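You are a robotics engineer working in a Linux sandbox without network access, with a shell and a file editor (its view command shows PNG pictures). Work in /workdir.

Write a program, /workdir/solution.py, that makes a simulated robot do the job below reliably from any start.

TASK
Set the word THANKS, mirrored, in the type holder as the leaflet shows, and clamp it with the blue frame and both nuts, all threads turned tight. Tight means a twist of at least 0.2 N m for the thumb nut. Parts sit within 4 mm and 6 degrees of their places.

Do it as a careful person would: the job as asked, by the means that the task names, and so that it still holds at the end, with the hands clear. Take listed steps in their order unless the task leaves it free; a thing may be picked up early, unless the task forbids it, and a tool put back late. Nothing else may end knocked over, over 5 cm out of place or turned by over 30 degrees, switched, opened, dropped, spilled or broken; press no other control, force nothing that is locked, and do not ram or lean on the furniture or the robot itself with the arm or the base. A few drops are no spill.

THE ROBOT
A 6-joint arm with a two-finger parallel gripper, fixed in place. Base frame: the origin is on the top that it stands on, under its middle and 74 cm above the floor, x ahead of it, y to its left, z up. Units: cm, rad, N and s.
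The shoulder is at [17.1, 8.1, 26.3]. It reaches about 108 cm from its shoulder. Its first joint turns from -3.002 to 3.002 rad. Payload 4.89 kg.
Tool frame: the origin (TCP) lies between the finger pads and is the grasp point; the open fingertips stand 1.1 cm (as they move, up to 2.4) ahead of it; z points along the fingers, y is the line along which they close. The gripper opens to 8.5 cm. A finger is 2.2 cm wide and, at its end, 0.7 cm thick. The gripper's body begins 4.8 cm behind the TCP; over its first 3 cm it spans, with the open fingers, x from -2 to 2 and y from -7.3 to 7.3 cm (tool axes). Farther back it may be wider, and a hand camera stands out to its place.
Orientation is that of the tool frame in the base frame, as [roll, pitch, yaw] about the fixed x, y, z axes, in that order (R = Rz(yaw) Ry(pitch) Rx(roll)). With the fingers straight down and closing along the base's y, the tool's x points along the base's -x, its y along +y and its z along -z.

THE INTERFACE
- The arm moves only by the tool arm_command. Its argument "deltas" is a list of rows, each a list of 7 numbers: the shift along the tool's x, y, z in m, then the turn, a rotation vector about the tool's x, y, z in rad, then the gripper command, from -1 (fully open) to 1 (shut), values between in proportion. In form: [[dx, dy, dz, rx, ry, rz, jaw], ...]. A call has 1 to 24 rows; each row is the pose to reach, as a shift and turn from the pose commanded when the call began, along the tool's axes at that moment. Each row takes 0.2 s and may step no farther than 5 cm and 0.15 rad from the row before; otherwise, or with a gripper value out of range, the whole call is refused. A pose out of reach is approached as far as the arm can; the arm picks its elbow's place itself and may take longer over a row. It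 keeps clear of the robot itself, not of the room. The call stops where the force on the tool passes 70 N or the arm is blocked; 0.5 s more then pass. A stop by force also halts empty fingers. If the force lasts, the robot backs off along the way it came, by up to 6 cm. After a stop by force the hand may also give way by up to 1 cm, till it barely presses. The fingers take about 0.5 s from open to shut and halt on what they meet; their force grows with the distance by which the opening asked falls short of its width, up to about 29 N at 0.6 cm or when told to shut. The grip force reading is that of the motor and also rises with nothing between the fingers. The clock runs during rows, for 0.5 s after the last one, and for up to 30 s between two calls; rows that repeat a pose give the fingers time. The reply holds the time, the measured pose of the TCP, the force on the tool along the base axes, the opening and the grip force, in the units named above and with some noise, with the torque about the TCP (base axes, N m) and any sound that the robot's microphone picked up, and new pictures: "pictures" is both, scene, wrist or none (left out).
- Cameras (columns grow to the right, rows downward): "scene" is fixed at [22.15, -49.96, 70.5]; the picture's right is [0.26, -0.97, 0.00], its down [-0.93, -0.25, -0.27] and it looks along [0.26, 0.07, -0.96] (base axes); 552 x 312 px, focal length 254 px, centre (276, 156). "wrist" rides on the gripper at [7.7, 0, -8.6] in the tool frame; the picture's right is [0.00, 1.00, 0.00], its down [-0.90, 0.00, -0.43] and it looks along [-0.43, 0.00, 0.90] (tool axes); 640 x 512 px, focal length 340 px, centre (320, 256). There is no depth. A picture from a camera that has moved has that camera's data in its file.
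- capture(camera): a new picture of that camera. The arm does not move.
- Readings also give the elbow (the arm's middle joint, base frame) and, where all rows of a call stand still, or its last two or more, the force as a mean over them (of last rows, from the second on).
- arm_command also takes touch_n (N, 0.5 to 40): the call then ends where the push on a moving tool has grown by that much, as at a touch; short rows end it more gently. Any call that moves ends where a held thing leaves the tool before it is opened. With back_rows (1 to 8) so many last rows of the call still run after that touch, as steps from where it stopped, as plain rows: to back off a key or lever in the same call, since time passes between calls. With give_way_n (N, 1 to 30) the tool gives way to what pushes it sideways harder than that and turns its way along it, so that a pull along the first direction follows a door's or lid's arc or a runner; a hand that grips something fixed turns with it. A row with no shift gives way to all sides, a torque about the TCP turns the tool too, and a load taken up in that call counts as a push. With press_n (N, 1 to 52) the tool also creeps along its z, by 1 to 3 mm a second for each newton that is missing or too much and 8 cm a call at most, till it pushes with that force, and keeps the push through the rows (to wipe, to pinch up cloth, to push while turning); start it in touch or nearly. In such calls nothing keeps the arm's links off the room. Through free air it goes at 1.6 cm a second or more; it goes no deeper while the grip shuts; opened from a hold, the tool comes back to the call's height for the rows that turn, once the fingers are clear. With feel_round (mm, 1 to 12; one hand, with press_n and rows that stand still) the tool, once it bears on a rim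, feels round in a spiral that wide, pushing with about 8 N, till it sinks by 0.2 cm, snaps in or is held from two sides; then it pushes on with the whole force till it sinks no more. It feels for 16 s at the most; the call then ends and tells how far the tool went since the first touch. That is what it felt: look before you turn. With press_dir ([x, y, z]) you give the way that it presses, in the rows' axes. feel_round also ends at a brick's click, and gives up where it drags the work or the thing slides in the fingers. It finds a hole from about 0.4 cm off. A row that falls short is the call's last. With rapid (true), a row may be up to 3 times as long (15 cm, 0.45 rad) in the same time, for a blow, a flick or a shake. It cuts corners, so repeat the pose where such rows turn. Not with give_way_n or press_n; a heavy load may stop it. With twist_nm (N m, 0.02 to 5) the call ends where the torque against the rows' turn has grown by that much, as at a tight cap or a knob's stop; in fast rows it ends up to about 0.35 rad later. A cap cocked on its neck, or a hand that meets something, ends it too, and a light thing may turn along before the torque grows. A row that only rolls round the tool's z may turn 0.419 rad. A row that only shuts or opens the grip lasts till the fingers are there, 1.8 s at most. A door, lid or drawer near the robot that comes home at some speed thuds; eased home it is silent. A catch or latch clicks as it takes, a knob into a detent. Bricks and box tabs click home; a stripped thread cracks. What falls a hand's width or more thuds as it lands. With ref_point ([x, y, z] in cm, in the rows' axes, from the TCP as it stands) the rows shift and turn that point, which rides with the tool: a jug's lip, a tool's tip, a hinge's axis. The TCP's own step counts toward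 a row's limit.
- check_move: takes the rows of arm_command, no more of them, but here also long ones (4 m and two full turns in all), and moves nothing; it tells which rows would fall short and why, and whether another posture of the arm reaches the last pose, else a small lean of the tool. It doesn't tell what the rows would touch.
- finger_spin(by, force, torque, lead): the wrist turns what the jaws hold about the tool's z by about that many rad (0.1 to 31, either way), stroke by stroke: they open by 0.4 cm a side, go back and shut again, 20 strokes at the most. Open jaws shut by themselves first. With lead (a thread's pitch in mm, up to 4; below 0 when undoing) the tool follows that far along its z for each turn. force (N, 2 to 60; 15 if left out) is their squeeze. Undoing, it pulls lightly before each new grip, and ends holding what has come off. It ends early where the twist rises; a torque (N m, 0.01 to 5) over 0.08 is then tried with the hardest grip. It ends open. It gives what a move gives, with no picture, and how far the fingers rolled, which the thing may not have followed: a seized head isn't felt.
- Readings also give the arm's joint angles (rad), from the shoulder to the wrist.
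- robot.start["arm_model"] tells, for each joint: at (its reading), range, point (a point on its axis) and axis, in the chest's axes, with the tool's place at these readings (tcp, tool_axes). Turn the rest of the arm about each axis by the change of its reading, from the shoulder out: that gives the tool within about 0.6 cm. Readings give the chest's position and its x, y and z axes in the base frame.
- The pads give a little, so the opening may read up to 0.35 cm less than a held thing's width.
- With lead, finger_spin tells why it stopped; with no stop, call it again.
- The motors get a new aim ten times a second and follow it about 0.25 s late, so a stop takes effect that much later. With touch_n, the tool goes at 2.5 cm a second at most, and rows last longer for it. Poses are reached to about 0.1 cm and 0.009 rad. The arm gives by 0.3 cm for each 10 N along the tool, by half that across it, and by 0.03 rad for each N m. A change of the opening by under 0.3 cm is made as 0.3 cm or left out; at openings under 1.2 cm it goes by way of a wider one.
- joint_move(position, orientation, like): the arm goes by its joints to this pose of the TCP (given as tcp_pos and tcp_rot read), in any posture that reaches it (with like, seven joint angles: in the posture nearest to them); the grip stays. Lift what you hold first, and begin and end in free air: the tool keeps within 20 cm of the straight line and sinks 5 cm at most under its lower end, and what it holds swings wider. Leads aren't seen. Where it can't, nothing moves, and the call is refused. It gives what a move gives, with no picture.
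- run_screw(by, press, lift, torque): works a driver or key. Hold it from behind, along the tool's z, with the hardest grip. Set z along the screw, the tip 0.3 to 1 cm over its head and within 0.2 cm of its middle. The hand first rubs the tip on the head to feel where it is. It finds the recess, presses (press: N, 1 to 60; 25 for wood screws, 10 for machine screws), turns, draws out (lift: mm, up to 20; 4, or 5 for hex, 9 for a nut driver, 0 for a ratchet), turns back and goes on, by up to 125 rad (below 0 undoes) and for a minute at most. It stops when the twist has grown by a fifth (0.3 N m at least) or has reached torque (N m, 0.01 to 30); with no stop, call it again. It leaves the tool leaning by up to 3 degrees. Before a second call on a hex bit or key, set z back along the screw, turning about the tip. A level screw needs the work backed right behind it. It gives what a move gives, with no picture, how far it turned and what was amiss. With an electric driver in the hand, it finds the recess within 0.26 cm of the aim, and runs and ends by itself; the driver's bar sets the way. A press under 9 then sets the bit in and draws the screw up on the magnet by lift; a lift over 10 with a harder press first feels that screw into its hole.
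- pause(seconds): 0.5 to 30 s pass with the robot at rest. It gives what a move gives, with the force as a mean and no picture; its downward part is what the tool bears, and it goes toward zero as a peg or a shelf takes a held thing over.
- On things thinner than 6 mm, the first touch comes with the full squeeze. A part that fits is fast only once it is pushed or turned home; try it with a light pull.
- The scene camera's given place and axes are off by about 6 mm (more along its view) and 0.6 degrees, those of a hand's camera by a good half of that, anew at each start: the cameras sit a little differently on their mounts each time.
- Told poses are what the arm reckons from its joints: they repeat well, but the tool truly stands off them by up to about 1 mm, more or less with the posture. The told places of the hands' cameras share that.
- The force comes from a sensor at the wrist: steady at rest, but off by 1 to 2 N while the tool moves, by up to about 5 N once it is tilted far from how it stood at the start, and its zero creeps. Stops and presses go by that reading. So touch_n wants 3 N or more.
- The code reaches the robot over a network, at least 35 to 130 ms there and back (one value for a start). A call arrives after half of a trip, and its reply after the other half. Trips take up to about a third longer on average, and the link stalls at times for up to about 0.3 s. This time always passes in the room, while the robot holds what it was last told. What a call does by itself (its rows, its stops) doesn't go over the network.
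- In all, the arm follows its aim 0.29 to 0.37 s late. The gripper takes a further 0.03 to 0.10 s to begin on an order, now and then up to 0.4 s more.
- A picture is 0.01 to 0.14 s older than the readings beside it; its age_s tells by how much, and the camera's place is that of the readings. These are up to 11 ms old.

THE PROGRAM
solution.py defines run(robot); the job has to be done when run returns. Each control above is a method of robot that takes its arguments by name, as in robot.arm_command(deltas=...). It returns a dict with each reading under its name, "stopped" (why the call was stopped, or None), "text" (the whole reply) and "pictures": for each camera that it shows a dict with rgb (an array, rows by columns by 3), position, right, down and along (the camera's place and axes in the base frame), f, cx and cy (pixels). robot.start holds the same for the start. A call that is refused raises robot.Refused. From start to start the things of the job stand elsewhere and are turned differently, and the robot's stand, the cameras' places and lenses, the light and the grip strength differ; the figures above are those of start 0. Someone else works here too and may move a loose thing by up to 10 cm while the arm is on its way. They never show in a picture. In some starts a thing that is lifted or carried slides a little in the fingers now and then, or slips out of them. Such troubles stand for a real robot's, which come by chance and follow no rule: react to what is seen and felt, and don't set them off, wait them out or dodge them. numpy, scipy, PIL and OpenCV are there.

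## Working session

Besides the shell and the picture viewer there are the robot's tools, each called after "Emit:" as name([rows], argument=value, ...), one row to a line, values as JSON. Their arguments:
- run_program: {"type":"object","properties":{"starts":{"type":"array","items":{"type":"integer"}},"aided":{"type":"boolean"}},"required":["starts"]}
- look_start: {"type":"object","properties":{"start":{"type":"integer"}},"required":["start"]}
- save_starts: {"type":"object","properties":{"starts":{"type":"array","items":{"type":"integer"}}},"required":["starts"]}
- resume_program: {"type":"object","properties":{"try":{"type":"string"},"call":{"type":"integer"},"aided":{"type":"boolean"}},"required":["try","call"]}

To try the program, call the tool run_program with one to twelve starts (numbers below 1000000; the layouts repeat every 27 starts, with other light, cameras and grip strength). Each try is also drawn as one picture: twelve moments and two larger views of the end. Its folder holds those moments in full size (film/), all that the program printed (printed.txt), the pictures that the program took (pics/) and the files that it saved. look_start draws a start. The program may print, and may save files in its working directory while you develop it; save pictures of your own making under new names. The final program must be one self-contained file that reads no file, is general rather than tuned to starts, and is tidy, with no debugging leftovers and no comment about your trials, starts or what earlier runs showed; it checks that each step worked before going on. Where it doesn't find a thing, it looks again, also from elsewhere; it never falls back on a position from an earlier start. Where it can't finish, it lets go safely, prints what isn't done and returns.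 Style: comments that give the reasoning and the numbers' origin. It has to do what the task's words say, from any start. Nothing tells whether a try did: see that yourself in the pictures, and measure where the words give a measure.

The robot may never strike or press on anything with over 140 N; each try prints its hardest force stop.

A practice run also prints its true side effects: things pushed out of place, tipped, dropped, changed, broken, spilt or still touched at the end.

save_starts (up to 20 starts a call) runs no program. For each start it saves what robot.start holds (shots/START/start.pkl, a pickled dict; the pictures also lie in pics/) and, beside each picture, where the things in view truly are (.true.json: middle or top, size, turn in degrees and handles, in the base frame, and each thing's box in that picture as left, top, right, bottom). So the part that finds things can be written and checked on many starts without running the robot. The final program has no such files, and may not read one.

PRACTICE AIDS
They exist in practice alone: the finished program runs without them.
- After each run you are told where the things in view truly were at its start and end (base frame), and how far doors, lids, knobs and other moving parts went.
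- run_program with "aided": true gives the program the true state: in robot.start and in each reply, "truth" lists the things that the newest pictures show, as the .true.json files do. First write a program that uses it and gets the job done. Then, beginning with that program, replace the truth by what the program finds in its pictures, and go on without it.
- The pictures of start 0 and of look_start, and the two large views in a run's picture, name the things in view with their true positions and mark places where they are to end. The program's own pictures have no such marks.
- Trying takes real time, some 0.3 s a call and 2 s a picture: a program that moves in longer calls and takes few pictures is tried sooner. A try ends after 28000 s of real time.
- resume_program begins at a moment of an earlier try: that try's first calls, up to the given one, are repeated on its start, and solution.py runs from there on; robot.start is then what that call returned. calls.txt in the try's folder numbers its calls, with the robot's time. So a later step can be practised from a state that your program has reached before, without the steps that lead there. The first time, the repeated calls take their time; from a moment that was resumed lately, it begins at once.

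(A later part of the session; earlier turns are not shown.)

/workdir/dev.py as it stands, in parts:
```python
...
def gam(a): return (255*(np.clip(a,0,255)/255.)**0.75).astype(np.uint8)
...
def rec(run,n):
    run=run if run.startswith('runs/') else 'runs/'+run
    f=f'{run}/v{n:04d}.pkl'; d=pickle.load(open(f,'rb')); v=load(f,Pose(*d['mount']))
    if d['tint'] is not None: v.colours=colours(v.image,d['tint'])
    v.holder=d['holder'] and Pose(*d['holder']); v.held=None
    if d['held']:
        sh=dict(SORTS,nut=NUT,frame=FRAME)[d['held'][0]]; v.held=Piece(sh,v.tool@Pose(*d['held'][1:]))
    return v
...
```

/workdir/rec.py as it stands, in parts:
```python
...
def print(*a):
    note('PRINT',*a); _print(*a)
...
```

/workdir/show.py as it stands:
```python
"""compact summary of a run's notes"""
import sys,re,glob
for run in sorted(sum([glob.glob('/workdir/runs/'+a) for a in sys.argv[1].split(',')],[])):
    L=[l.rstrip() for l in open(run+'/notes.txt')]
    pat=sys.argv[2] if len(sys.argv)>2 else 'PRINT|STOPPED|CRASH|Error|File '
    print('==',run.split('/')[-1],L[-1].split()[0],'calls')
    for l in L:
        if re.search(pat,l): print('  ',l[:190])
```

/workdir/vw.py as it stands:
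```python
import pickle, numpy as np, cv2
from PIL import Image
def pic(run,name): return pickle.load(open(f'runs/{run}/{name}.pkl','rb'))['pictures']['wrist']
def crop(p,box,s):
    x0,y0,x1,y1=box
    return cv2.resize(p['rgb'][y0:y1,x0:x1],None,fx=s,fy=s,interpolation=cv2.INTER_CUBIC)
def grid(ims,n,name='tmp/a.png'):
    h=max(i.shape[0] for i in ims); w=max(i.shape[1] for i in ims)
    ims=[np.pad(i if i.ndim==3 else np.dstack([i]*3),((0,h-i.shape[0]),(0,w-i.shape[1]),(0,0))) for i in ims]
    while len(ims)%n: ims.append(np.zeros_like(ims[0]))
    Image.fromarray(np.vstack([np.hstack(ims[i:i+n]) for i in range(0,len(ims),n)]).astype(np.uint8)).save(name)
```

```bash
cd /workdir && cat src/i_job.py; cat rec.py; cat dev.py
```

```text
# ---------------------------------------------------------------- handling parts

HOVER = 4.3   # a carried part's underside on arriving: above the studs and the set letters


class Hand(Bench):
    """Taking parts up, seeing how they sit in the fingers, and putting them down."""
    midway = 0.0   # the tool's y at which the camera finds the middle between the pads
    expected = None

    def pick(self, piece, plan):
        shape, arm = piece.shape, self.arm
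        arm.set_opening(plan.opening)
        self.go(above(plan.pose @ plan.grip.pose, LIFT))
        # A last look: it sharpens the aim, and the piece may have been moved meanwhile.
        views, hiders = [self.look()], self.hiders(piece.centre)
        pose, bold = fit(views, shape, plan.pose, lying(0.3, 0.08), (8, 6, 4, 3, 2), hiders)
        note("hover", piece.name, round(bold, 2), round(edge_share(views, shape, pose, hiders), 2), plan.pose.step_to(pose))  #D
        if max(bold, edge_share(views, shape, pose, hiders)) < 0.5:
            self.miss(piece, "is no longer where it was seen")
        tool = pose @ plan.grip.pose
        self.move(above(tool, 2.5), 2.0)
        touched = self.move(tool, 0.6, touch_n=7)
        if not touched:
            arm.settle(tool)
            arm.set_opening(0)
        note("gripped", touched, arm.opening, plan.grip.width)  #D
        if touched or abs(arm.opening - plan.grip.width) > 0.3:
            arm.set_opening(plan.opening)
            self.move(above(tool, LIFT), 1.5)
            self.miss(piece, "could not be gripped")
        self.loose.remove(piece)
        self.held, self.grip = Piece(shape, (arm.tool.inv() @ pose).shifted([0, self.midway, 0])), plan.grip
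        # Where its middle should be in the tool's frame, and within how much: parts slide downward, if at all.
        self.expected = self.held.centre, np.array([0.06, 1.0, 0.12])
        self.move(above(tool, LIFT), 1.2)

    def aim(self, pose):
        """The tool's pose that brings the held part to this one."""
        return pose @ self.held.pose.inv()

    def let_go(self, lift=LIFT):
        """Open a little and draw back.  Returns the piece where it was left."""
        piece, self.held = self.held.carried_by(self.arm.tool), None
        self.arm.set_opening(self.arm.opening + 1.1)
        self.move(above(self.arm.tool, lift), 1.2)
        return piece

    def put_down(self, stop):
        self.go(above(self.aim(stop), LIFT))
        if not self.move(above(self.aim(stop), 0.5), 0.5, touch_n=4):
            self.move(self.aim(stop).shifted(-0.5 * UP), 0.12, touch_n=4)
        shape = self.held.shape
        note("put down", stop.step_to(self.arm.tool @ self.held.pose))  #D
        self.loose.append(Piece(shape, stop, 1.0))
        self.let_go()

    def put_aside(self):
        """Put the held piece down on a free place, the frame back on its rest."""
        shape, room = self.held.shape, self.travel_room()
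        if shape is FRAME:
            stops = [self.frame_rest @ flat(0, 0, FRAME_LAID, yaw) for yaw in FRAME.turns]
        else:
            rest = min(resting_poses(shape), key=lambda rest: slant(self.aim(rest)))
            stops = [flat(*place, 0, yaw) @ rest for place in self.free_places() for yaw in ring(8)]
        stops = [stop for stop in stops if room.clearance(above(self.aim(stop), LIFT), self.arm.opening) > 0.3]
        if not stops:
            raise Trouble(f"there is no place to put the {shape.name} down")
        self.put_down(min(stops, key=lambda stop: norm(self.arm.tool.step_to(self.aim(stop)) * [1, 1, 1, 3, 3, 3])))

    def fetch(self, shape, seat):
        """Take a part in a grip by which it can be set at `seat`, in the holder's frame.
        One that lies badly, or at the edge of reach, is first put down in a better place."""
        for _ in range(5):
            piece = self.locate(shape)
            self.examine_all(lambda spot: norm(spot.point - piece.centre) < 6.5)
            piece, plan = self.known(shape) or piece, None
            for margin in (WIDE_BERTH, 0.5):
                over_seat = Room(self.tall(margin))
                setting = [grip for grip in setting_grips(shape) if all(
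                    over_seat.clearance(above(self.holder @ seat @ grip.pose, d), grip.width) > 0.3 for d in (0, 4))]
                plan = plan or plan_grip(piece, setting, Room(self.solids(piece, margin)), self.free_places(), self.crowding)
            if not plan:
                self.miss(piece, "lies where the fingers cannot get at it")
            note("plan", piece, "slant", round(np.degrees(slant(plan.pose @ plan.grip.pose))), plan.grip.width, plan.opening, plan.stop)  #D
            self.pick(piece, plan)
            if not plan.stop:
                return
            self.put_down(plan.stop)
        raise Mishap(f"the {shape.name} did not come to stand well")

    def see_held(self, view):
        """Measure the held part.  Flat pads leave it free only to slide and to pitch between them."""
        shape, tool = self.held.shape, view.tool
        spread, hiders = np.array([0.3, 0.1, 0.15, 0.02, 0.1, 0.02]), self.set_solids()

        def tried(step):
            about = tool @ Pose(self.held.centre)
            guess = about.nudged(step) @ about.inv() @ tool @ self.held.pose
            return Piece(shape, *fit([view], shape, guess, spread, (6, 4, 3, 2), hiders, tool.R))

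        seen = tried(np.zeros(6))
        if seen.merit < 0.7:
            slides = itertools.product((-0.6, -0.3, 0, 0.3, 0.6), [0], (0, 0.4, 0.8), [0], (-0.2, 0, 0.2), [0])
            seen = best_of([seen] + [tried(np.array(step)) for step in slides])
        taken = tool @ self.grip.pose.inv()
        slid = taken.step_to(seen.pose)
        note("held", shape.name, round(seen.merit, 2), slid)  #D
        if seen.merit < 0.45 or norm(slid[:3]) > 0.8 or norm(slid[3:]) > deg(7):
            raise Mishap(f"the {shape.name} has shifted in the fingers")
        if shape is not FRAME and norm(slid[3:]) < deg(2.5):   # on a small part, this much is noise
            seen = Piece(shape, *fit([view], shape, Pose(seen.pose.p, taken.R), spread * [1, 1, 1, 1e-3, 1e-3, 1e-3],
                                     (4, 3, 2), hiders, tool.R))
        self.held = seen.carried_by(tool.inv())
        if shape is not FRAME:
            # One picture tells a small part's distance only within 0.25; what is expected settles the rest.
            (centre, doubt), ray = self.expected, (self.held.centre - self.mount.p) / norm(self.held.centre - self.mount.p)
            along = (centre - self.held.centre) @ (ray / doubt ** 2) / (ray @ (ray / doubt ** 2) + 0.25 ** -2)
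            self.held = self.held.carried_by(Pose(along * ray))
            note("  in hand", self.held.centre - centre, round(along, 2))  #D
        self.midway += 0.25 * (self.held.centre[1] - self.midway)
        if isinstance(shape, Sort) and (seen.pose.inv() @ tool @ [0, 0, 1.5])[0] - 1.1 < -shape.half:
            raise Mishap(f"the fingers stand out beside the {shape.name}")

    def check_spacer(self):
        """Of the black spacer in the fingers, the camera sees two sharp edges, and only
        against the table: the near one of its foot and the far one of its top.  They tell
        whether it sits as it was taken."""
        view = self.look()
        piece = self.held.carried_by(view.tool)
        near = np.sign((piece.pose.inv() @ view.camera.p)[0]) * (piece.shape.half - 0.04)   # less the bevel
        misses = []
        for x, z in ((near, 0.04), (-near, piece.shape.top - 0.04)):
            edge = np.array([[x, y, z, 0, 1, 0] for y in np.linspace(-0.7, 0.7, 9)])
            match = Match(view, Shape("edge", [], bold=[edge]), piece.pose, 8)
            misses.append(np.median(match.miss) if match.weight.sum() > 4 else 99)
        note("spacer", np.array(misses))  #D
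        # A pixel is 0.04 cm; a pixel more between the edges is 2 degrees of pitch.
        if max(np.abs(misses)) > 3 or abs(misses[0] - misses[1]) > 2:
            raise Mishap("the spacer has shifted in the fingers")

    def see_holder(self, view, more=()):
        """Measure the holder in the same picture; it is loose and may have been shifted."""
        hiders = self.set_solids() + list(more)
        if self.held:
            hiders += self.held.carried_by(view.tool).solids
        shape = FRAMED if any(piece.shape is FRAME for piece in self.set) else HOLDER
        pose, met = fit([view], shape, self.holder, lying(0.3, 0.02), (8, 6, 4, 3, 2), hiders)
        note("holder", round(met, 2), self.holder.step_to(pose)[[0, 1, 5]] * [1, 1, 57.3])  #D
        self.holder_sure = met > 0.45
        if not self.holder_sure:
            raise Mishap("the holder is no longer where it was seen")
        self.holder = pose


# ---------------------------------------------------------------- the job

PITCH = 1.0    # mm, the studs' M6 thread
SNUG = 0.08    # N m, the most that finger_spin gives with its light grip
TIGHT = 0.22   # the 0.2 N m asked for, and the reading's noise
AMPLE = 0.28   # not much beyond this, the pads slip on the nut


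class Job(Hand):
    """The steps of the leaflet."""

    def at(self, x, z, y=0.0):
        """The tool's pose that brings the held part to this place in the holder's frame."""
        return self.aim(self.holder @ Pose([x, y, z]))

    def where(self):
        """The held part's place in the holder's frame."""
        return (self.holder.inv() @ self.arm.tool @ self.held.pose).p

    def line_up(self, x, z, see_part=True):
        """Bring the held part over its place, by pictures that show it together with the holder."""
        for _ in range(4):
            if self.move(self.at(x, z), 0.6, touch_n=5):
                self.move(self.at(x, HOVER), 1.0)
                raise Mishap(f"the {self.held.name} met something above its place")
            view = self.look()
            if see_part:
                self.see_held(view)
            self.see_holder(view)
            if norm(self.where() - [x, 0, z]) < 0.2:
                break
        self.arm.settle(self.at(x, z))

    def lower(self, x, y, seat, rim):
        """Go down till the part bears on something, and tell whether that is its seat.  If
        it stands on the rim instead, that shows how deep it sits in the fingers."""
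        self.move(self.at(x, seat - 0.4, y), 0.1, touch_n=4)
        note("lowered", self.where() - [x, y, seat], self.arm.reply["force"])  #D
        height = self.where()[2]
        if height < seat + 0.3:
            return True
        if abs(height - rim) < 0.4:
            self.held = self.held.carried_by(Pose([0, 0, height - rim - 0.05]))   # it eases off by 0.05
            self.expected = self.held.centre, np.array([0.3, 1.0, 0.04])
        self.move(self.at(x, rim + 0.4, y), 0.4)
        return False

    def close_up(self, x, z):
        """Slide the held part towards the S till the row is tight, which it should be at x."""
        for push in (3, 5):
            self.move(self.at(x - 0.3, z), 0.05, touch_n=push)
            note("closed up", self.where() - [x, 0, z], self.arm.reply["force"])  #D
            if self.where()[0] < x + 0.12:
                break

    def leave(self, place):
        """Let the held part go and see that it has stayed at its place."""
        piece = self.let_go(3.5)
        view = self.look()
        self.see_holder(view, piece.solids)
        pose, met = fit([view], piece.shape, self.holder @ place, lying(0.2, 0.02), (6, 4, 3, 2), self.set_solids())
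        off = (self.holder @ place).step_to(pose)
        note("left", piece.name, round(met, 2), off)  #D
        if met < 0.4 or norm(off[:2]) > 0.4:
            if piece.shape is not FRAME:
                self.spots.append(Spot(1.0, piece.shape.colour, piece.centre))
            self.miss(piece, "does not sit in its place")
        self.set.append(Piece(piece.shape, self.holder.inv() @ pose))

    def set_sort(self, sort):
        """The pocket is 0.2 longer than the row.  Each letter goes down beside its place and
        is slid up to the others, so that all of this play is left for the spacer."""
        x = ROW_START + sum(2 * piece.shape.half for piece in self.set) + sort.half
        self.fetch(sort, Pose([x, 0, POCKET_FLOOR]))
        is_letter = bool(sort.face)
        if not is_letter:
            room = self.travel_room()
            self.go(max((self.at(x, HOVER, y) for y in (-5.5, 5.5)), key=lambda tool: min(room.clearance(tool, 2.2), 0.5)
                        + min(self.floor_room[self.map.cell(tool @ [-3.5, 0, 6])], 2)))
            self.check_spacer()
        self.go(self.at(x + 0.5, HOVER))
        self.line_up(x + 0.5, HOVER, is_letter)
        for y in (0, 0.05, -0.05, 0.1, -0.1):   # the pocket is 0.1 wider than the foot
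            self.line_up(x + 0.4, PLATE_TOP + 0.3, is_letter)
            down_at = x + 0.4
            if not is_letter:   # feel for the T, and go down along its flank
                self.close_up(x, PLATE_TOP + 0.2)
                down_at = self.where()[0] + 0.05
            self.arm.settle(self.at(down_at, PLATE_TOP + 0.2, y))
            if self.lower(down_at, y, POCKET_FLOOR, PLATE_TOP):
                if is_letter:
                    self.close_up(x, self.where()[2] + 0.04)
                return self.leave(Pose([self.where()[0], 0, POCKET_FLOOR]))
        self.move(self.at(x + 0.4, HOVER), 1.0)
        raise Mishap(f"the {sort.name} did not go into the pocket")

    def set_frame(self):
        """The window has 0.06 of play round the letters; if it catches, try a little aside."""
        self.fetch(FRAME, Pose([0, 0, FRAME_SEAT]))
        self.go(self.at(0, HOVER + 0.3))
        self.line_up(0, HOVER + 0.3)
        for x, y in ((0, 0), (0, 0.06), (0, -0.06), (0.07, 0), (-0.07, 0)):
            self.line_up(0, 3.65)
            self.arm.settle(self.at(x, 3.65, y))
            if self.lower(x, y, FRAME_SEAT, STUD_TOP):
                return self.leave(Pose([0, 0, FRAME_SEAT]))
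        self.move(self.at(0, HOVER + 0.3), 1.0)
        raise Mishap("the frame did not go over the letters")

    def run_down(self, gap):
        """Spin the nut between the fingers till it meets the frame, about `gap` below it."""
        self.held, lowest = None, self.arm.tool.p[2] - gap - 0.15
        for _ in range(4):
            self.arm.spin(31.0, SNUG, PITCH)
            note("spin", self.arm.tool.p, self.arm.reply["text"][-90:].replace("\n", "; "))  #D
            if self.arm.reply["stopped"] or self.arm.tool.p[2] < lowest:
                break

    def twist(self):
        """Turn the nut between the fingers with the full grip, and tell the highest twist that it
        stood.  Slipping pads hold best in brisk strokes and as they pass a flat of its rim; the
        flats are 0.52 rad apart, so strokes of 0.41 rad end at all points of one in turn."""
        arm, twists = self.arm, []
        arm.wait()
        zero = arm.reply["moment"][2]
        arm.set_opening(0)
        while len(twists) < 6 and max(twists, default=0) < AMPLE:
            arm.send([arm.tool.nudged([0, 0, 0, 0, 0, 0.41])])
            twists.append(arm.reply["moment"][2] - zero)
        note("twist", np.array(twists + [0] * (len(twists) == 6)), arm.reply["gripper_force"])  #D
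        arm.set_opening(NUT.width + 1.3)
        return max(twists)

    def set_nut(self, x):
        self.fetch(NUT, Pose([x, 0, NUT_SEAT]))
        self.go(self.at(x, HOVER))
        self.line_up(x, HOVER)
        for dx, y in ((0, 0), (0, 0), (0.13, 0), (-0.13, 0), (0, 0.13), (0, -0.13)):   # the stud's point allows 0.12
            self.line_up(x, STUD_TOP + 0.3)
            self.arm.settle(self.at(x + dx, STUD_TOP + 0.3, y))
            if self.lower(x + dx, y, NUT_START, STUD_TOP):
                break
        else:
            self.move(self.at(x, HOVER), 1.0)
            raise Mishap("the nut did not go on its stud")
        self.set.append(Piece(NUT, Pose([x, 0, NUT_SEAT])))
        self.run_down(NUT_START - NUT_SEAT)
        self.move(above(self.arm.tool, 4.0), 1.2)

    def tighten(self, x):
        """See whether a nut is down on the frame, turn it on, and tell whether it is tight."""
        room, place = self.travel_room(), self.holder @ Pose([x, 0, NUT_SEAT])
        grips = [grip for grip in setting_grips(NUT) if room.clearance(above(place @ grip.pose, 4), 4) > 0.5]
        if not grips:
            raise Trouble("the fingers cannot get at a nut")
        self.arm.set_opening(NUT.width + 1.3)
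        self.go(above(place @ grips[0].pose, 4))
        view = self.look()
        self.see_holder(view)
        place = self.holder @ Pose([x, 0, NUT_SEAT])
        pose, met = fit([view], NUT, place, [0.05, 0.05, 0.4, 1e-4, 1e-4, 1e-4], (10, 8, 6, 4, 3, 2))
        note("nut", round(met, 2), place.step_to(pose))  #D
        if met < 0.5:
            raise Mishap("a nut is not seen on its stud")
        # The last joint starts far enough back for all strokes.
        tool = tool_from_wrist(pose @ grips[0].pose.p, [0, 0, -1.2])
        self.go(above(tool, 4))
        if self.move(tool, 0.6, touch_n=7):
            self.move(above(tool, 4), 1.2)
            raise Mishap("the fingers met something beside a nut")
        self.arm.settle(tool)
        gap = pose.p[2] - NUT_SEAT
        tight = gap < 0.25 and self.twist() > TIGHT
        if not tight:
            self.run_down(gap)
        self.move(above(self.arm.tool, 4.0), 1.2)
        return tight

    def tighten_both(self):
        slack = STUDS
        for _ in range(4):
            slack = [(name, x) for name, x in slack if not self.tighten(x)]
        if slack:
            raise Trouble(f"the nut by the {slack[0][0]} was not felt to be tight")

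    def attempt(self, step, *arguments):
        """Do a step; after a mishap, put things in order and begin it anew."""
        for _ in range(10):
            try:
                if self.held:
                    self.put_aside()
                if self.holder and not self.holder_sure:
                    self.survey_again()
                return step(*arguments)
            except Mishap as mishap:
                print(f"Trying again: {mishap}.")
                last = mishap
        raise Trouble(last)

    def withdraw(self):
        """Leave nothing in the fingers, and take the hand up and away."""
        try:
            if self.held:
                self.put_aside()
        except Trouble:
            if self.held:
                self.arm.line(self.arm.tool.at_height(0), 0.3, touch_n=4)
                self.let_go()
        if self.holder:
            self.look_at(self.holder.p, 1, 20)


def run(robot):
    job = Job(robot)
    steps = [("finding the parts", job.take_stock)]
    steps += [(f"setting the {name}", job.set_sort, SORTS[name]) for name in ROW]
    steps += [("laying the frame on", job.set_frame)]
    steps += [(f"screwing on the nut by the {name}", job.set_nut, x) for name, x in STUDS]
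    steps += [("tightening the nuts", job.tighten_both)]
    try:
        while steps:
            note("STEP", steps[0][0], job.arm.reply["t"])  #D
            job.attempt(*steps[0][1:])
            steps.pop(0)
        print("THANKS is set and clamped, and both nuts are tight.")
    except (Trouble, robot.Refused) as trouble:
        print(f"Stopped, because {trouble}.  Not done: {', '.join(step[0] for step in steps)}.")
    try:
        job.withdraw()
    except (Trouble, robot.Refused) as trouble:
        print(f"The hand could not be taken away, because {trouble}.")


# ---- development recorder
import pickle as _pk
_R=[None]
def _fmt(a):
    if isinstance(a,Piece): return '%s@%s m%.2f'%(a.name,_fmt(a.pose),a.merit)
    if isinstance(a,Pose): return '(%.1f,%.1f,%.2f y%.0f t%.0f)'%(*a.p,np.degrees(a.yaw),np.degrees(a.tilt))
    if isinstance(a,np.ndarray):
        if a.shape==(6,): a=a*[1,1,1,57.3,57.3,57.3]
        return '['+' '.join('%.2f'%x for x in a)+']'
    return str(a)
_log=open('notes.txt','w')
def note(*a):
    _log.write('%d '%_R[0].n+' '.join(_fmt(x) for x in a)+'\n'); _log.flush()
_print=print
def print(*a):
    note('PRINT',*a); _print(*a)
class _Rec:
    def __init__(s,r): s.r=r; s.n=0; s.start=r.start; s.Refused=r.Refused
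    def __getattr__(s,name):
        f=getattr(s.r,name)
        def g(**kw):
            if s.n>2000: raise RuntimeError('watchdog')
            out=f(**kw); s.n+=1
            for k in out:
                if k.startswith('out of reach'): note('SHORT',out[k],out['tcp_pos'])
            if out.get('stopped') and 'as was asked' not in out['stopped']: note('STOPPED',out['stopped'],out.get('tcp_pos'),out.get('opening'))
            if out.get('pictures') and 'tcp_pos' in out:
                d=dict(out); j=_J[0]; d['mount']=(j.mount.p,j.mount.R); d['tint']=j.table_tint
                d['holder']=j.holder and (j.holder.p,j.holder.R); d['held']=j.held and (j.held.name,j.held.pose.p,j.held.pose.R)
                _pk.dump(d,open(f'v{s.n:04d}.pkl','wb'))
            return out
        return g
_J=[None]; _run=run; _init=Job.__init__
def _i(self,robot): _init(self,robot); _J[0]=self
Job.__init__=_i
def run(robot):
    _R[0]=_Rec(robot)
    try: _run(_R[0])
    except Exception:
        import traceback; note('CRASH',traceback.format_exc()); raise
"""offline helpers"""
import glob, pickle, os, sys, time
from PIL import Image
from vw import grid
src=''.join(open(f).read() for f in sorted(glob.glob('/workdir/src/*.py')))
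note=lambda *a:None
exec(compile(src,'solution_all','exec'))
def load(f,mount=None):
    d=pickle.load(open(f,'rb'))
    tool=Pose(d['tcp_pos'],Rotation.from_euler('xyz',d['tcp_rot']).as_matrix())
    v=View(d['pictures']['wrist'],tool,d['opening'],mount or TOLD_MOUNT); v.d=d; v.name=f
    return v
def gam(a): return (255*(np.clip(a,0,255)/255.)**0.75).astype(np.uint8)
def overlay(v,items,s=2,bx=None):
    x0,y0,x1,y1=bx or (0,0,640,512)
    im=cv2.resize(gam(v.image[y0:y1,x0:x1]),None,fx=s,fy=s,interpolation=cv2.INTER_CUBIC)
    for shape,pose in items:
        P=pose@shape.edges[:,:3]; P=P[~hidden(P,v.camera.p,placed(pose,shape.hides)+v.hand)]
        for u in (v.project(P)-[x0,y0]+0.5)*s-0.5:
            if abs(u).max()<1e4: cv2.circle(im,(int(u[0]*16),int(u[1]*16)),8,(255,0,0),-1,cv2.LINE_AA,4)
    return im
def around(v,p,h=50):
    u=np.clip(v.project(p).astype(int),h,[640-h,512-h]); return (u[0]-h,u[1]-h,u[0]+h,u[1]+h)
def truths(run):
    T={}
    for f in sorted(glob.glob(run+'/v*_s*.pkl')):
        for t in pickle.load(open(f,'rb'))['truth']:
            T[t['name'] if 'nut' not in t['name'] else ('nut',round(t['centre'][0]/3),round(t['centre'][1]/3))]=t
    return T
def tpose(t):
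    n=t['name']; p=flat(*t['centre'][:2],t['foot_top_z'][0],deg(t['yaw']))
    if n=='type holder': return p@Pose([0,-5.25,0])
    if n=='type board': return p@flat(0,0,0,np.pi/2)
    if n=='leaflet': return p@Pose([0,-9.65,0])
    return p
RUNS=[f'runs/008_start{s}' for s in (2,5,9,10,11,13,14,18,22,23,26)]
def mount_of(run): return Pose(*pickle.load(open(run+'/mount.pk','rb')))
def closeups(run):
    m=mount_of(run); tt=table_tint([load(f) for f in sorted(glob.glob(run+'/v*_s?.pkl'))]); out={}
    for f in sorted(glob.glob(run+'/v*_p*.pkl')):
        tag=f.split('_p')[-1][:-5]; v=load(f,m); v.colours=colours(v.image,tt); out.setdefault(tag,[]).append(v)
    for tag,V in out.items():
        t=[t for t in V[-1].d['truth'] if t['name'].split()[-1]==tag]
        if t: yield tag,V,min(t,key=lambda t:norm(np.array(t['centre'])-V[-1].tool.p))
def rec(run,n):
    run=run if run.startswith('runs/') else 'runs/'+run
    f=f'{run}/v{n:04d}.pkl'; d=pickle.load(open(f,'rb')); v=load(f,Pose(*d['mount']))
    if d['tint'] is not None: v.colours=colours(v.image,d['tint'])
    v.holder=d['holder'] and Pose(*d['holder']); v.held=None
    if d['held']:
        sh=dict(SORTS,nut=NUT,frame=FRAME)[d['held'][0]]; v.held=Piece(sh,v.tool@Pose(*d['held'][1:]))
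    return v
class _FakeRobot:
    def __init__(s,d): s.start=d
def bench_of(run):
    """A bench as after take_stock's map, from a run's first views."""
    run=run if run.startswith('runs/') else 'runs/'+run
    n=[int(l.split()[0]) for l in open(run+'/notes.txt') if ' calibrated ' in l][-1]
    fs=sorted(glob.glob(run+'/v*.pkl')); later=[f for f in fs if int(f[-8:-4])>n][0]; d=pickle.load(open(later,'rb'))
    b=Job(_FakeRobot(d)); b.mount=Pose(*d['mount']); b.table_tint=d['tint']; b.holder=Pose(*d['holder'])
    views=[load(f,b.mount) for f in fs if int(f[-8:-4])<=n]
    for v in views: v.colours=colours(v.image,b.table_tint)
    top=TopView(views[:7]); b.on_table=top.inside(top.table()); b.leaflet=b.find(top,LEAFLET,LEAFLET_LOOKS,5)
    top=TopView(views[:7],b.hiders()); b.board=b.find(top,BOARD,BOARD_LOOKS,0,turns=(0,np.pi/2)); fr=b.find(top,FRAME,FRAME_LOOKS,0,FRAME_LAID)
    b.frame_rest,b.loose,b.lowest=fr.at_height(0),[Piece(FRAME,fr,1.0)],TRAVEL
    b.refit(views); b.draw_map(views); b.views=views
    return b
```

```bash
cd /workdir && python3 show.py '019_start13' 'STEP|PRINT|STOPPED|CRASH|examined|plan|hover|gripped|held' | head -80; python3 show.py '019_start17' 'STEP|PRINT|SHORT|STOP' | head -30
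```

```text
== 019_start13 331 calls
   0 STEP finding the parts 0.0
   29 examined brass 0.62 S@(36.5,-49.9,-0.00 y92 t0) m0.81
   38 examined brass 0.82 brass@(27.2,-54.7,1.03 y-0 t91) m0.77
   42 examined brass 0.48 L@(27.1,-65.3,0.80 y91 t0) m0.71
   46 examined brass 0.4 H@(35.3,-64.5,0.80 y-132 t0) m0.77
   50 examined brass 0.52 E@(39.9,-65.2,0.80 y91 t0) m0.79
   54 examined brass 0.34 K@(49.8,-52.8,-0.00 y169 t0) m0.79
   58 examined brass 0.47 T@(51.7,-37.9,-0.00 y-30 t0) m0.81
   62 examined brass 0.5 N@(18.6,-71.3,-0.00 y97 t0) m0.83
   62 STEP setting the S 145.9
   68 examined dark 0.83 spacer@(33.5,-46.5,-0.00 y90 t0) m0.76
   68 plan S@(36.5,-49.9,-0.00 y92 t0) m0.81 slant 0 2.2 3.9000000000000004 None
   71 hover S 0.91 0.79 [0.03 0.01 -0.00 0.00 0.00 0.63]
   78 gripped False 2.19 2.2
   80 STOPPED stopped in row 5: the held thing left the tool; the commanded pose is now the measured one [36.47, -43.39, 8.02] 0.0
   82 PRINT Trying again: the S slipped out of the fingers.
   99 examined brass 0.68 brass@(38.5,-46.2,1.64 y96 t104) m0.61
   103 examined brass 0.15 brass@(30.3,-22.9,6.02 y-126 t69) m0.41
   103 plan S@(27.2,-54.7,1.03 y-0 t91) m0.77 slant 2 2.2 3.9000000000000004 (50.4,-60.8,0.80 y135 t90)
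   106 hover S 0.3 0.31 [-0.01 0.19 -0.11 4.01 0.17 0.05]
   106 PRINT Trying again: the S is no longer where it was seen.
   123 examined brass 0.76 brass@(27.2,-54.7,1.04 y-3 t91) m0.73
   131 examined brass 0.06 brass@(30.4,-29.4,1.92 y-90 t134) m0.58
   131 plan S@(27.2,-54.7,1.04 y-3 t91) m0.73 slant 2 2.2 3.9000000000000004 (44.0,-39.6,0.80 y90 t90)
   134 hover S 0.35 0.33 [-0.01 0.33 -0.12 8.29 0.33 0.12]
   134 PRINT Trying again: the S is no longer where it was seen.
   151 examined brass 0.76 brass@(27.2,-54.7,0.99 y23 t90) m0.71
   159 examined brass 0.08 brass@(30.4,-29.3,2.25 y-90 t167) m0.63
   159 plan S@(27.2,-54.7,0.99 y23 t90) m0.71 slant 3 2.2 3.9000000000000004 (44.0,-39.6,0.80 y90 t90)
   162 hover S 0.27 0.48 [-0.00 0.04 -0.12 1.21 0.06 -0.01]
   162 PRINT Trying again: the S is no longer where it was seen.
   179 examined brass 0.76 brass@(27.2,-54.7,1.00 y6 t90) m0.72
   187 examined brass 0.09 brass@(31.9,-29.6,1.37 y56 t133) m0.60
   187 plan S@(27.2,-54.7,1.00 y6 t90) m0.72 slant 3 2.2 3.9000000000000004 (44.0,-39.6,0.80 y90 t90)
   190 hover S 0.32 0.34 [-0.01 0.20 -0.13 3.64 0.18 0.03]
   190 PRINT Trying again: the S is no longer where it was seen.
   207 examined brass 0.78 brass@(27.2,-54.7,1.02 y-2 t91) m0.73
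   215 examined brass 0.09 brass@(30.5,-29.7,2.32 y133 t159) m0.60
   215 plan S@(27.2,-54.7,1.02 y-2 t91) m0.73 slant 3 2.2 3.9000000000000004 (44.0,-39.6,0.80 y90 t90)
   218 hover S 0.34 0.33 [-0.01 0.36 -0.14 9.63 0.45 0.14]
   218 PRINT Trying again: the S is no longer where it was seen.
   235 examined brass 0.76 brass@(27.3,-54.7,1.03 y-117 t92) m0.72
   244 examined brass 0.09 brass@(30.5,-27.8,2.41 y-3 t99) m0.60
   244 plan S@(27.3,-54.7,1.03 y-117 t92) m0.72 slant 2 2.2 3.9000000000000004 (44.0,-39.6,0.80 y90 t90)
   247 hover S 0.32 0.38 [0.00 -0.03 -0.03 -6.52 0.17 -0.18]
   247 PRINT Trying again: the S is no longer where it was seen.
   264 examined brass 0.76 brass@(27.2,-54.7,0.98 y17 t90) m0.72
   272 examined brass 0.06 brass@(31.3,-29.2,3.36 y-93 t161) m0.58
   272 plan S@(27.2,-54.7,0.98 y17 t90) m0.72 slant 3 2.2 3.9000000000000004 (44.0,-39.6,0.80 y90 t90)
   275 hover S 0.29 0.43 [-0.00 0.09 -0.13 3.16 0.15 -0.00]
   275 PRINT Trying again: the S is no longer where it was seen.
   292 examined brass 0.76 brass@(27.2,-54.7,0.97 y131 t89) m0.72
   300 examined brass 0.1 brass@(30.5,-28.2,0.20 y-97 t32) m0.60
   300 plan S@(27.2,-54.7,0.97 y131 t89) m0.72 slant 1 2.2 3.9000000000000004 (44.0,-39.6,0.80 y90 t90)
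   303 hover S 0.35 0.42 [-0.00 -0.05 -0.02 -7.09 0.04 0.08]
   303 PRINT Trying again: the S is no longer where it was seen.
   320 examined brass 0.76 brass@(27.2,-54.8,1.02 y-3 t91) m0.73
   328 examined brass 0.09 brass@(30.4,-28.9,-0.02 y-2 t50) m0.64
   328 plan S@(27.2,-54.8,1.02 y-3 t91) m0.73 slant 3 2.2 3.9000000000000004 (44.0,-39.6,0.80 y90 t90)
   331 hover S 0.37 0.36 [-0.01 0.37 -0.11 9.58 0.40 0.14]
   331 PRINT Trying again: the S is no longer where it was seen.
   331 PRINT Stopped, because the S is no longer where it was seen.  Not done: setting the S, setting the K, setting the N, setting the A, setting the H, setting the T, setting the spacer, layi
== 019_start17 69 calls
   0 STEP finding the parts 0.0
   60 SHORT row 2 (row 2: the arm would meet the robot's body; short by 0.5 cm and 0.017 rad) [22.3, -4.04, 13.98]
   60 PRINT Trying again: the arm could not reach a pose.
   61 SHORT row 2 (row 2: the arm would meet the robot's body; short by 1.2 cm and 0.0 rad) [22.36, -4.03, 18.17]
   61 PRINT Trying again: the arm could not reach a pose.
   62 SHORT row 1 (row 1: the arm would meet the robot's body; short by 2.8 cm and 0.0 rad) [22.38, -4.03, 18.29]
   62 PRINT Trying again: the arm could not reach a pose.
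   63 SHORT row 1 (row 1: the arm would meet the robot's body; short by 2.9 cm and 0.0 rad) [22.38, -4.03, 18.28]
   63 PRINT Trying again: the arm could not reach a pose.
   64 SHORT row 1 (row 1: the arm would meet the robot's body; short by 2.9 cm and 0.0 rad) [22.38, -4.03, 18.28]
   64 PRINT Trying again: the arm could not reach a pose.
   65 SHORT row 1 (row 1: the arm would meet the robot's body; short by 2.9 cm and 0.0 rad) [22.38, -4.03, 18.28]
   65 PRINT Trying again: the arm could not reach a pose.
   66 SHORT row 1 (row 1: the arm would meet the robot's body; short by 2.9 cm and 0.0 rad) [22.38, -4.03, 18.28]
   66 PRINT Trying again: the arm could not reach a pose.
   67 SHORT row 1 (row 1: the arm would meet the robot's body; short by 2.9 cm and 0.0 rad) [22.38, -4.03, 18.28]
   67 PRINT Trying again: the arm could not reach a pose.
   68 SHORT row 1 (row 1: the arm would meet the robot's body; short by 2.9 cm and 0.0 rad) [22.38, -4.03, 18.28]
   68 PRINT Trying again: the arm could not reach a pose.
   69 SHORT row 1 (row 1: the arm would meet the robot's body; short by 2.9 cm and 0.0 rad) [22.38, -4.03, 18.28]
   69 PRINT Trying again: the arm could not reach a pose.
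   69 PRINT Stopped, because the arm could not reach a pose.  Not done: finding the parts, setting the S, setting the K, setting the N, setting the A, setting the H, setting the T, setting the 
```

```bash
cd /workdir && python3 show.py '019_start3,019_start2,019_start4' 'PRINT|twist|holder 0.[0-5]' | head -80; python3 show.py '019_start10,019_start27,019_start5' 'PRINT|twist|holder 0.[0-5]' | head -60
```

```text
== 019_start2 634 calls
   467 holder 0.55 [0.08 0.15 0.10]
   486 STOPPED the twist at the wrist rose to the torque asked for [26.13, -52.5, 4.8] 3.88
   486 spin [26.13 -52.50 4.80] gers rolled: 6.615; strokes: 5; stopped: the twist at the wrist rose to the torque asked for
   506 holder 0.39 [-0.14 0.02 0.15]
   506 PRINT Trying again: the holder is no longer where it was seen.
   541 holder 0.5 [0.10 0.03 0.90]
   547 holder 0.52 [-0.00 0.02 -0.09]
   560 holder 0.48 [0.02 -0.02 0.14]
   573 holder 0.54 [0.00 -0.04 -0.15]
   586 holder 0.54 [-0.04 0.01 -0.22]
   599 STOPPED the twist at the wrist rose to the torque asked for [21.97, -72.87, 4.94] 3.81
   599 spin [21.97 -72.87 4.94] gers rolled: 4.608; strokes: 4; stopped: the twist at the wrist rose to the torque asked for
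   603 holder 0.49 [-0.05 0.11 -0.45]
   614 twist [0.21 0.42] 44.5
   618 holder 0.57 [0.01 -0.15 0.33]
   632 twist [0.14 0.19 0.23 0.27 0.28] 44.7
   634 PRINT THANKS is set and clamped, and both nuts are tight.
== 019_start3 776 calls
   173 holder 0.52 [0.02 0.00 -0.02]
   241 PRINT Trying again: the arm could not reach a pose.
   269 PRINT Trying again: the arm could not reach a pose.
   281 PRINT Trying again: the arm could not reach a pose.
   283 PRINT Trying again: the arm could not reach a pose.
   302 PRINT Trying again: the arm could not reach a pose.
   457 PRINT Trying again: the arm could not reach a pose.
   458 PRINT Trying again: the arm could not reach a pose.
   571 holder 0.58 [0.10 0.16 0.15]
   573 holder 0.53 [0.01 0.03 0.07]
   579 holder 0.43 [-0.01 -0.02 -0.16]
   579 PRINT Trying again: the holder is no longer where it was seen.
   614 holder 0.45 [0.08 0.11 -0.51]
   614 PRINT Trying again: the holder is no longer where it was seen.
   649 holder 0.56 [0.08 0.14 0.28]
   655 holder 0.49 [-0.04 -0.00 -0.00]
   668 holder 0.53 [0.01 0.02 0.08]
   681 STOPPED the twist at the wrist rose to the torque asked for [13.04, -47.51, 4.63] 3.83
   681 spin [13.04 -47.51 4.63] gers rolled: 5.341; strokes: 4; stopped: the twist at the wrist rose to the torque asked for
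   739 STOPPED the twist at the wrist rose to the torque asked for [23.06, -65.78, 4.87] 3.89
   739 spin [23.06 -65.78 4.87] gers rolled: 3.159; strokes: 4; stopped: the twist at the wrist rose to the torque asked for
   757 twist [0.13 0.10 0.24 0.28 0.04 0.13 0.00] 24.7
   774 twist [0.11 0.14 0.16 0.27 0.31] 25.1
   776 PRINT THANKS is set and clamped, and both nuts are tight.
== 019_start4 701 calls
   192 PRINT Trying again: the N slipped out of the fingers.
   318 PRINT Trying again: the H slipped out of the fingers.
   398 PRINT Trying again: the T has shifted in the fingers.
   417 holder 0.18 [0.02 0.05 0.22]
   417 PRINT Trying again: the holder is no longer where it was seen.
   624 STOPPED the twist at the wrist rose to the torque asked for [45.8, -53.87, 4.78] 3.92
   624 spin [45.80 -53.87 4.78] ers rolled: 17.942; strokes: 8; stopped: the twist at the wrist rose to the torque asked for
   663 STOPPED the twist at the wrist rose to the torque asked for [25.21, -50.97, 4.7] 3.89
   663 spin [25.21 -50.97 4.70] ers rolled: 15.289; strokes: 7; stopped: the twist at the wrist rose to the torque asked for
   681 twist [0.18 0.26 0.17 0.23 0.32] 30.3
   699 twist [0.10 0.13 0.18 0.23 0.29] 30.5
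   701 PRINT THANKS is set and clamped, and both nuts are tight.
== 019_start10 583 calls
   437 STOPPED the twist at the wrist rose to the torque asked for [31.1, -62.52, 4.9] 3.84
   437 spin [31.10 -62.52 4.90] gers rolled: 3.176; strokes: 4; stopped: the twist at the wrist rose to the torque asked for
   545 twist [0.22 0.33] 35.7
   563 twist [0.03 0.04 0.06 0.08 0.06 0.12 0.00] 35.7
   565 STOPPED the twist at the wrist rose to the torque asked for [31.27, -41.64, 4.71] 3.84
   565 spin [31.27 -41.64 4.71] ingers rolled: 0.0; strokes: 2; stopped: the twist at the wrist rose to the torque asked for
   581 twist [0.17 0.21 0.23 0.29] 36.3
   583 PRINT THANKS is set and clamped, and both nuts are tight.
== 019_start27 570 calls
   387 holder 0.51 [0.11 0.03 -0.54]
   432 holder 0.53 [-0.16 0.04 -1.03]
   434 holder 0.49 [-0.02 -0.03 -0.01]
   447 holder 0.53 [0.06 -0.01 0.19]
   460 holder 0.54 [-0.03 0.01 -0.11]
   473 STOPPED the twist at the wrist rose to the torque asked for [16.38, -58.9, 4.71] 3.89
   473 spin [16.38 -58.90 4.71] gers rolled: 4.852; strokes: 4; stopped: the twist at the wrist rose to the torque asked for
   491 PRINT Trying again: the nut could not be gripped.
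   517 holder 0.51 [0.03 0.10 1.14]
   519 holder 0.5 [0.00 0.04 0.03]
   525 holder 0.49 [-0.01 -0.06 0.27]
   538 STOPPED the twist at the wrist rose to the torque asked for [37.21, -57.84, 4.78] 3.81
   538 spin [37.21 -57.84 4.78] gers rolled: 2.566; strokes: 3; stopped: the twist at the wrist rose to the torque asked for
   542 holder 0.52 [0.06 0.24 -0.57]
   552 twist [0.25 0.32] 45.0
   556 holder 0.53 [-0.02 -0.07 0.18]
   568 twist [0.16 0.15 0.24 0.32] 44.7
   570 PRINT THANKS is set and clamped, and both nuts are tight.
== 019_start5 645 calls
   189 PRINT Trying again: the K is no longer where it was seen.
   523 STOPPED the twist at the wrist rose to the torque asked for [30.4, -68.34, 5.02] 3.84
   523 spin [30.40 -68.34 5.02] gers rolled: 3.543; strokes: 4; stopped: the twist at the wrist rose to the torque asked for
   614 STOPPED the twist at the wrist rose to the torque asked for [29.16, -47.52, 4.84] 3.84
   614 spin [29.16 -47.52 4.84] gers rolled: 2.251; strokes: 3; stopped: the twist at the wrist rose to the torque asked for
   628 twist [0.22 0.36] 34.3
   643 twist [0.05 0.25 0.33] 34.7
   645 PRINT THANKS is set and clamped, and both nuts are tight.
```

```bash
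cd /workdir && ls runs/019_start13/*.pkl | head -40 | xargs -n1 basename | tr '\n' ' '; cat > tmp/a1.py <<'E'
exec(open('dev.py').read())
run='019_start13'
import glob
ns=[int(f[-8:-4]) for f in sorted(glob.glob('runs/'+run+'/v*.pkl'))]
ims=[]
for n in ns:
    if 29<n<=38 or 82<n<=106:
        v=rec(run,n)
        print(n,[ (t['name'],t['centre'],t.get('yaw'),t.get('tilt')) for t in v.d['truth'] if t['name'][-2:] in(' S',' A')])
        ims.append(cv2.putText(gam(v.image).copy(),str(n),(10,30),0,1,(255,0,0),2))
print(len(ims))
W=4
while len(ims)%W: ims.append(ims[0]*0)
Image.fromarray(np.vstack([np.hstack(ims[i:i+W]) for i in range(0,len(ims),W)])).resize((1920,384*len(ims)//W)).save('tmp/a1.png')
print(v.d['truth'][0])
E
python3 tmp/a1.py
```

```text
v0004.pkl v0006.pkl v0008.pkl v0010.pkl v0012.pkl v0014.pkl v0016.pkl v0019.pkl v0021.pkl v0023.pkl v0025.pkl v0027.pkl v0029.pkl v0031.pkl v0033.pkl v0035.pkl v0038.pkl v0040.pkl v0042.pkl v0044.pkl v0046.pkl v0048.pkl v0050.pkl v0052.pkl v0054.pkl v0056.pkl v0058.pkl v0060.pkl v0062.pkl v0064.pkl v0066.pkl v0068.pkl v0071.pkl v0085.pkl v0087.pkl v0090.pkl v0092.pkl v0094.pkl v0096.pkl v0099.pkl 31 []
33 []
35 []
38 []
85 []
87 []
90 []
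92 []
94 []
96 []
99 []
101 []
103 []
106 []
14
{'name': 'type holder', 'centre': [31.7, -34.9, 1.6], 'size': [25.0, 16.5, 3.2], 'yaw': 180.0, 'tilt': 0, 'foot_top_z': [0.0, 3.2]}
```

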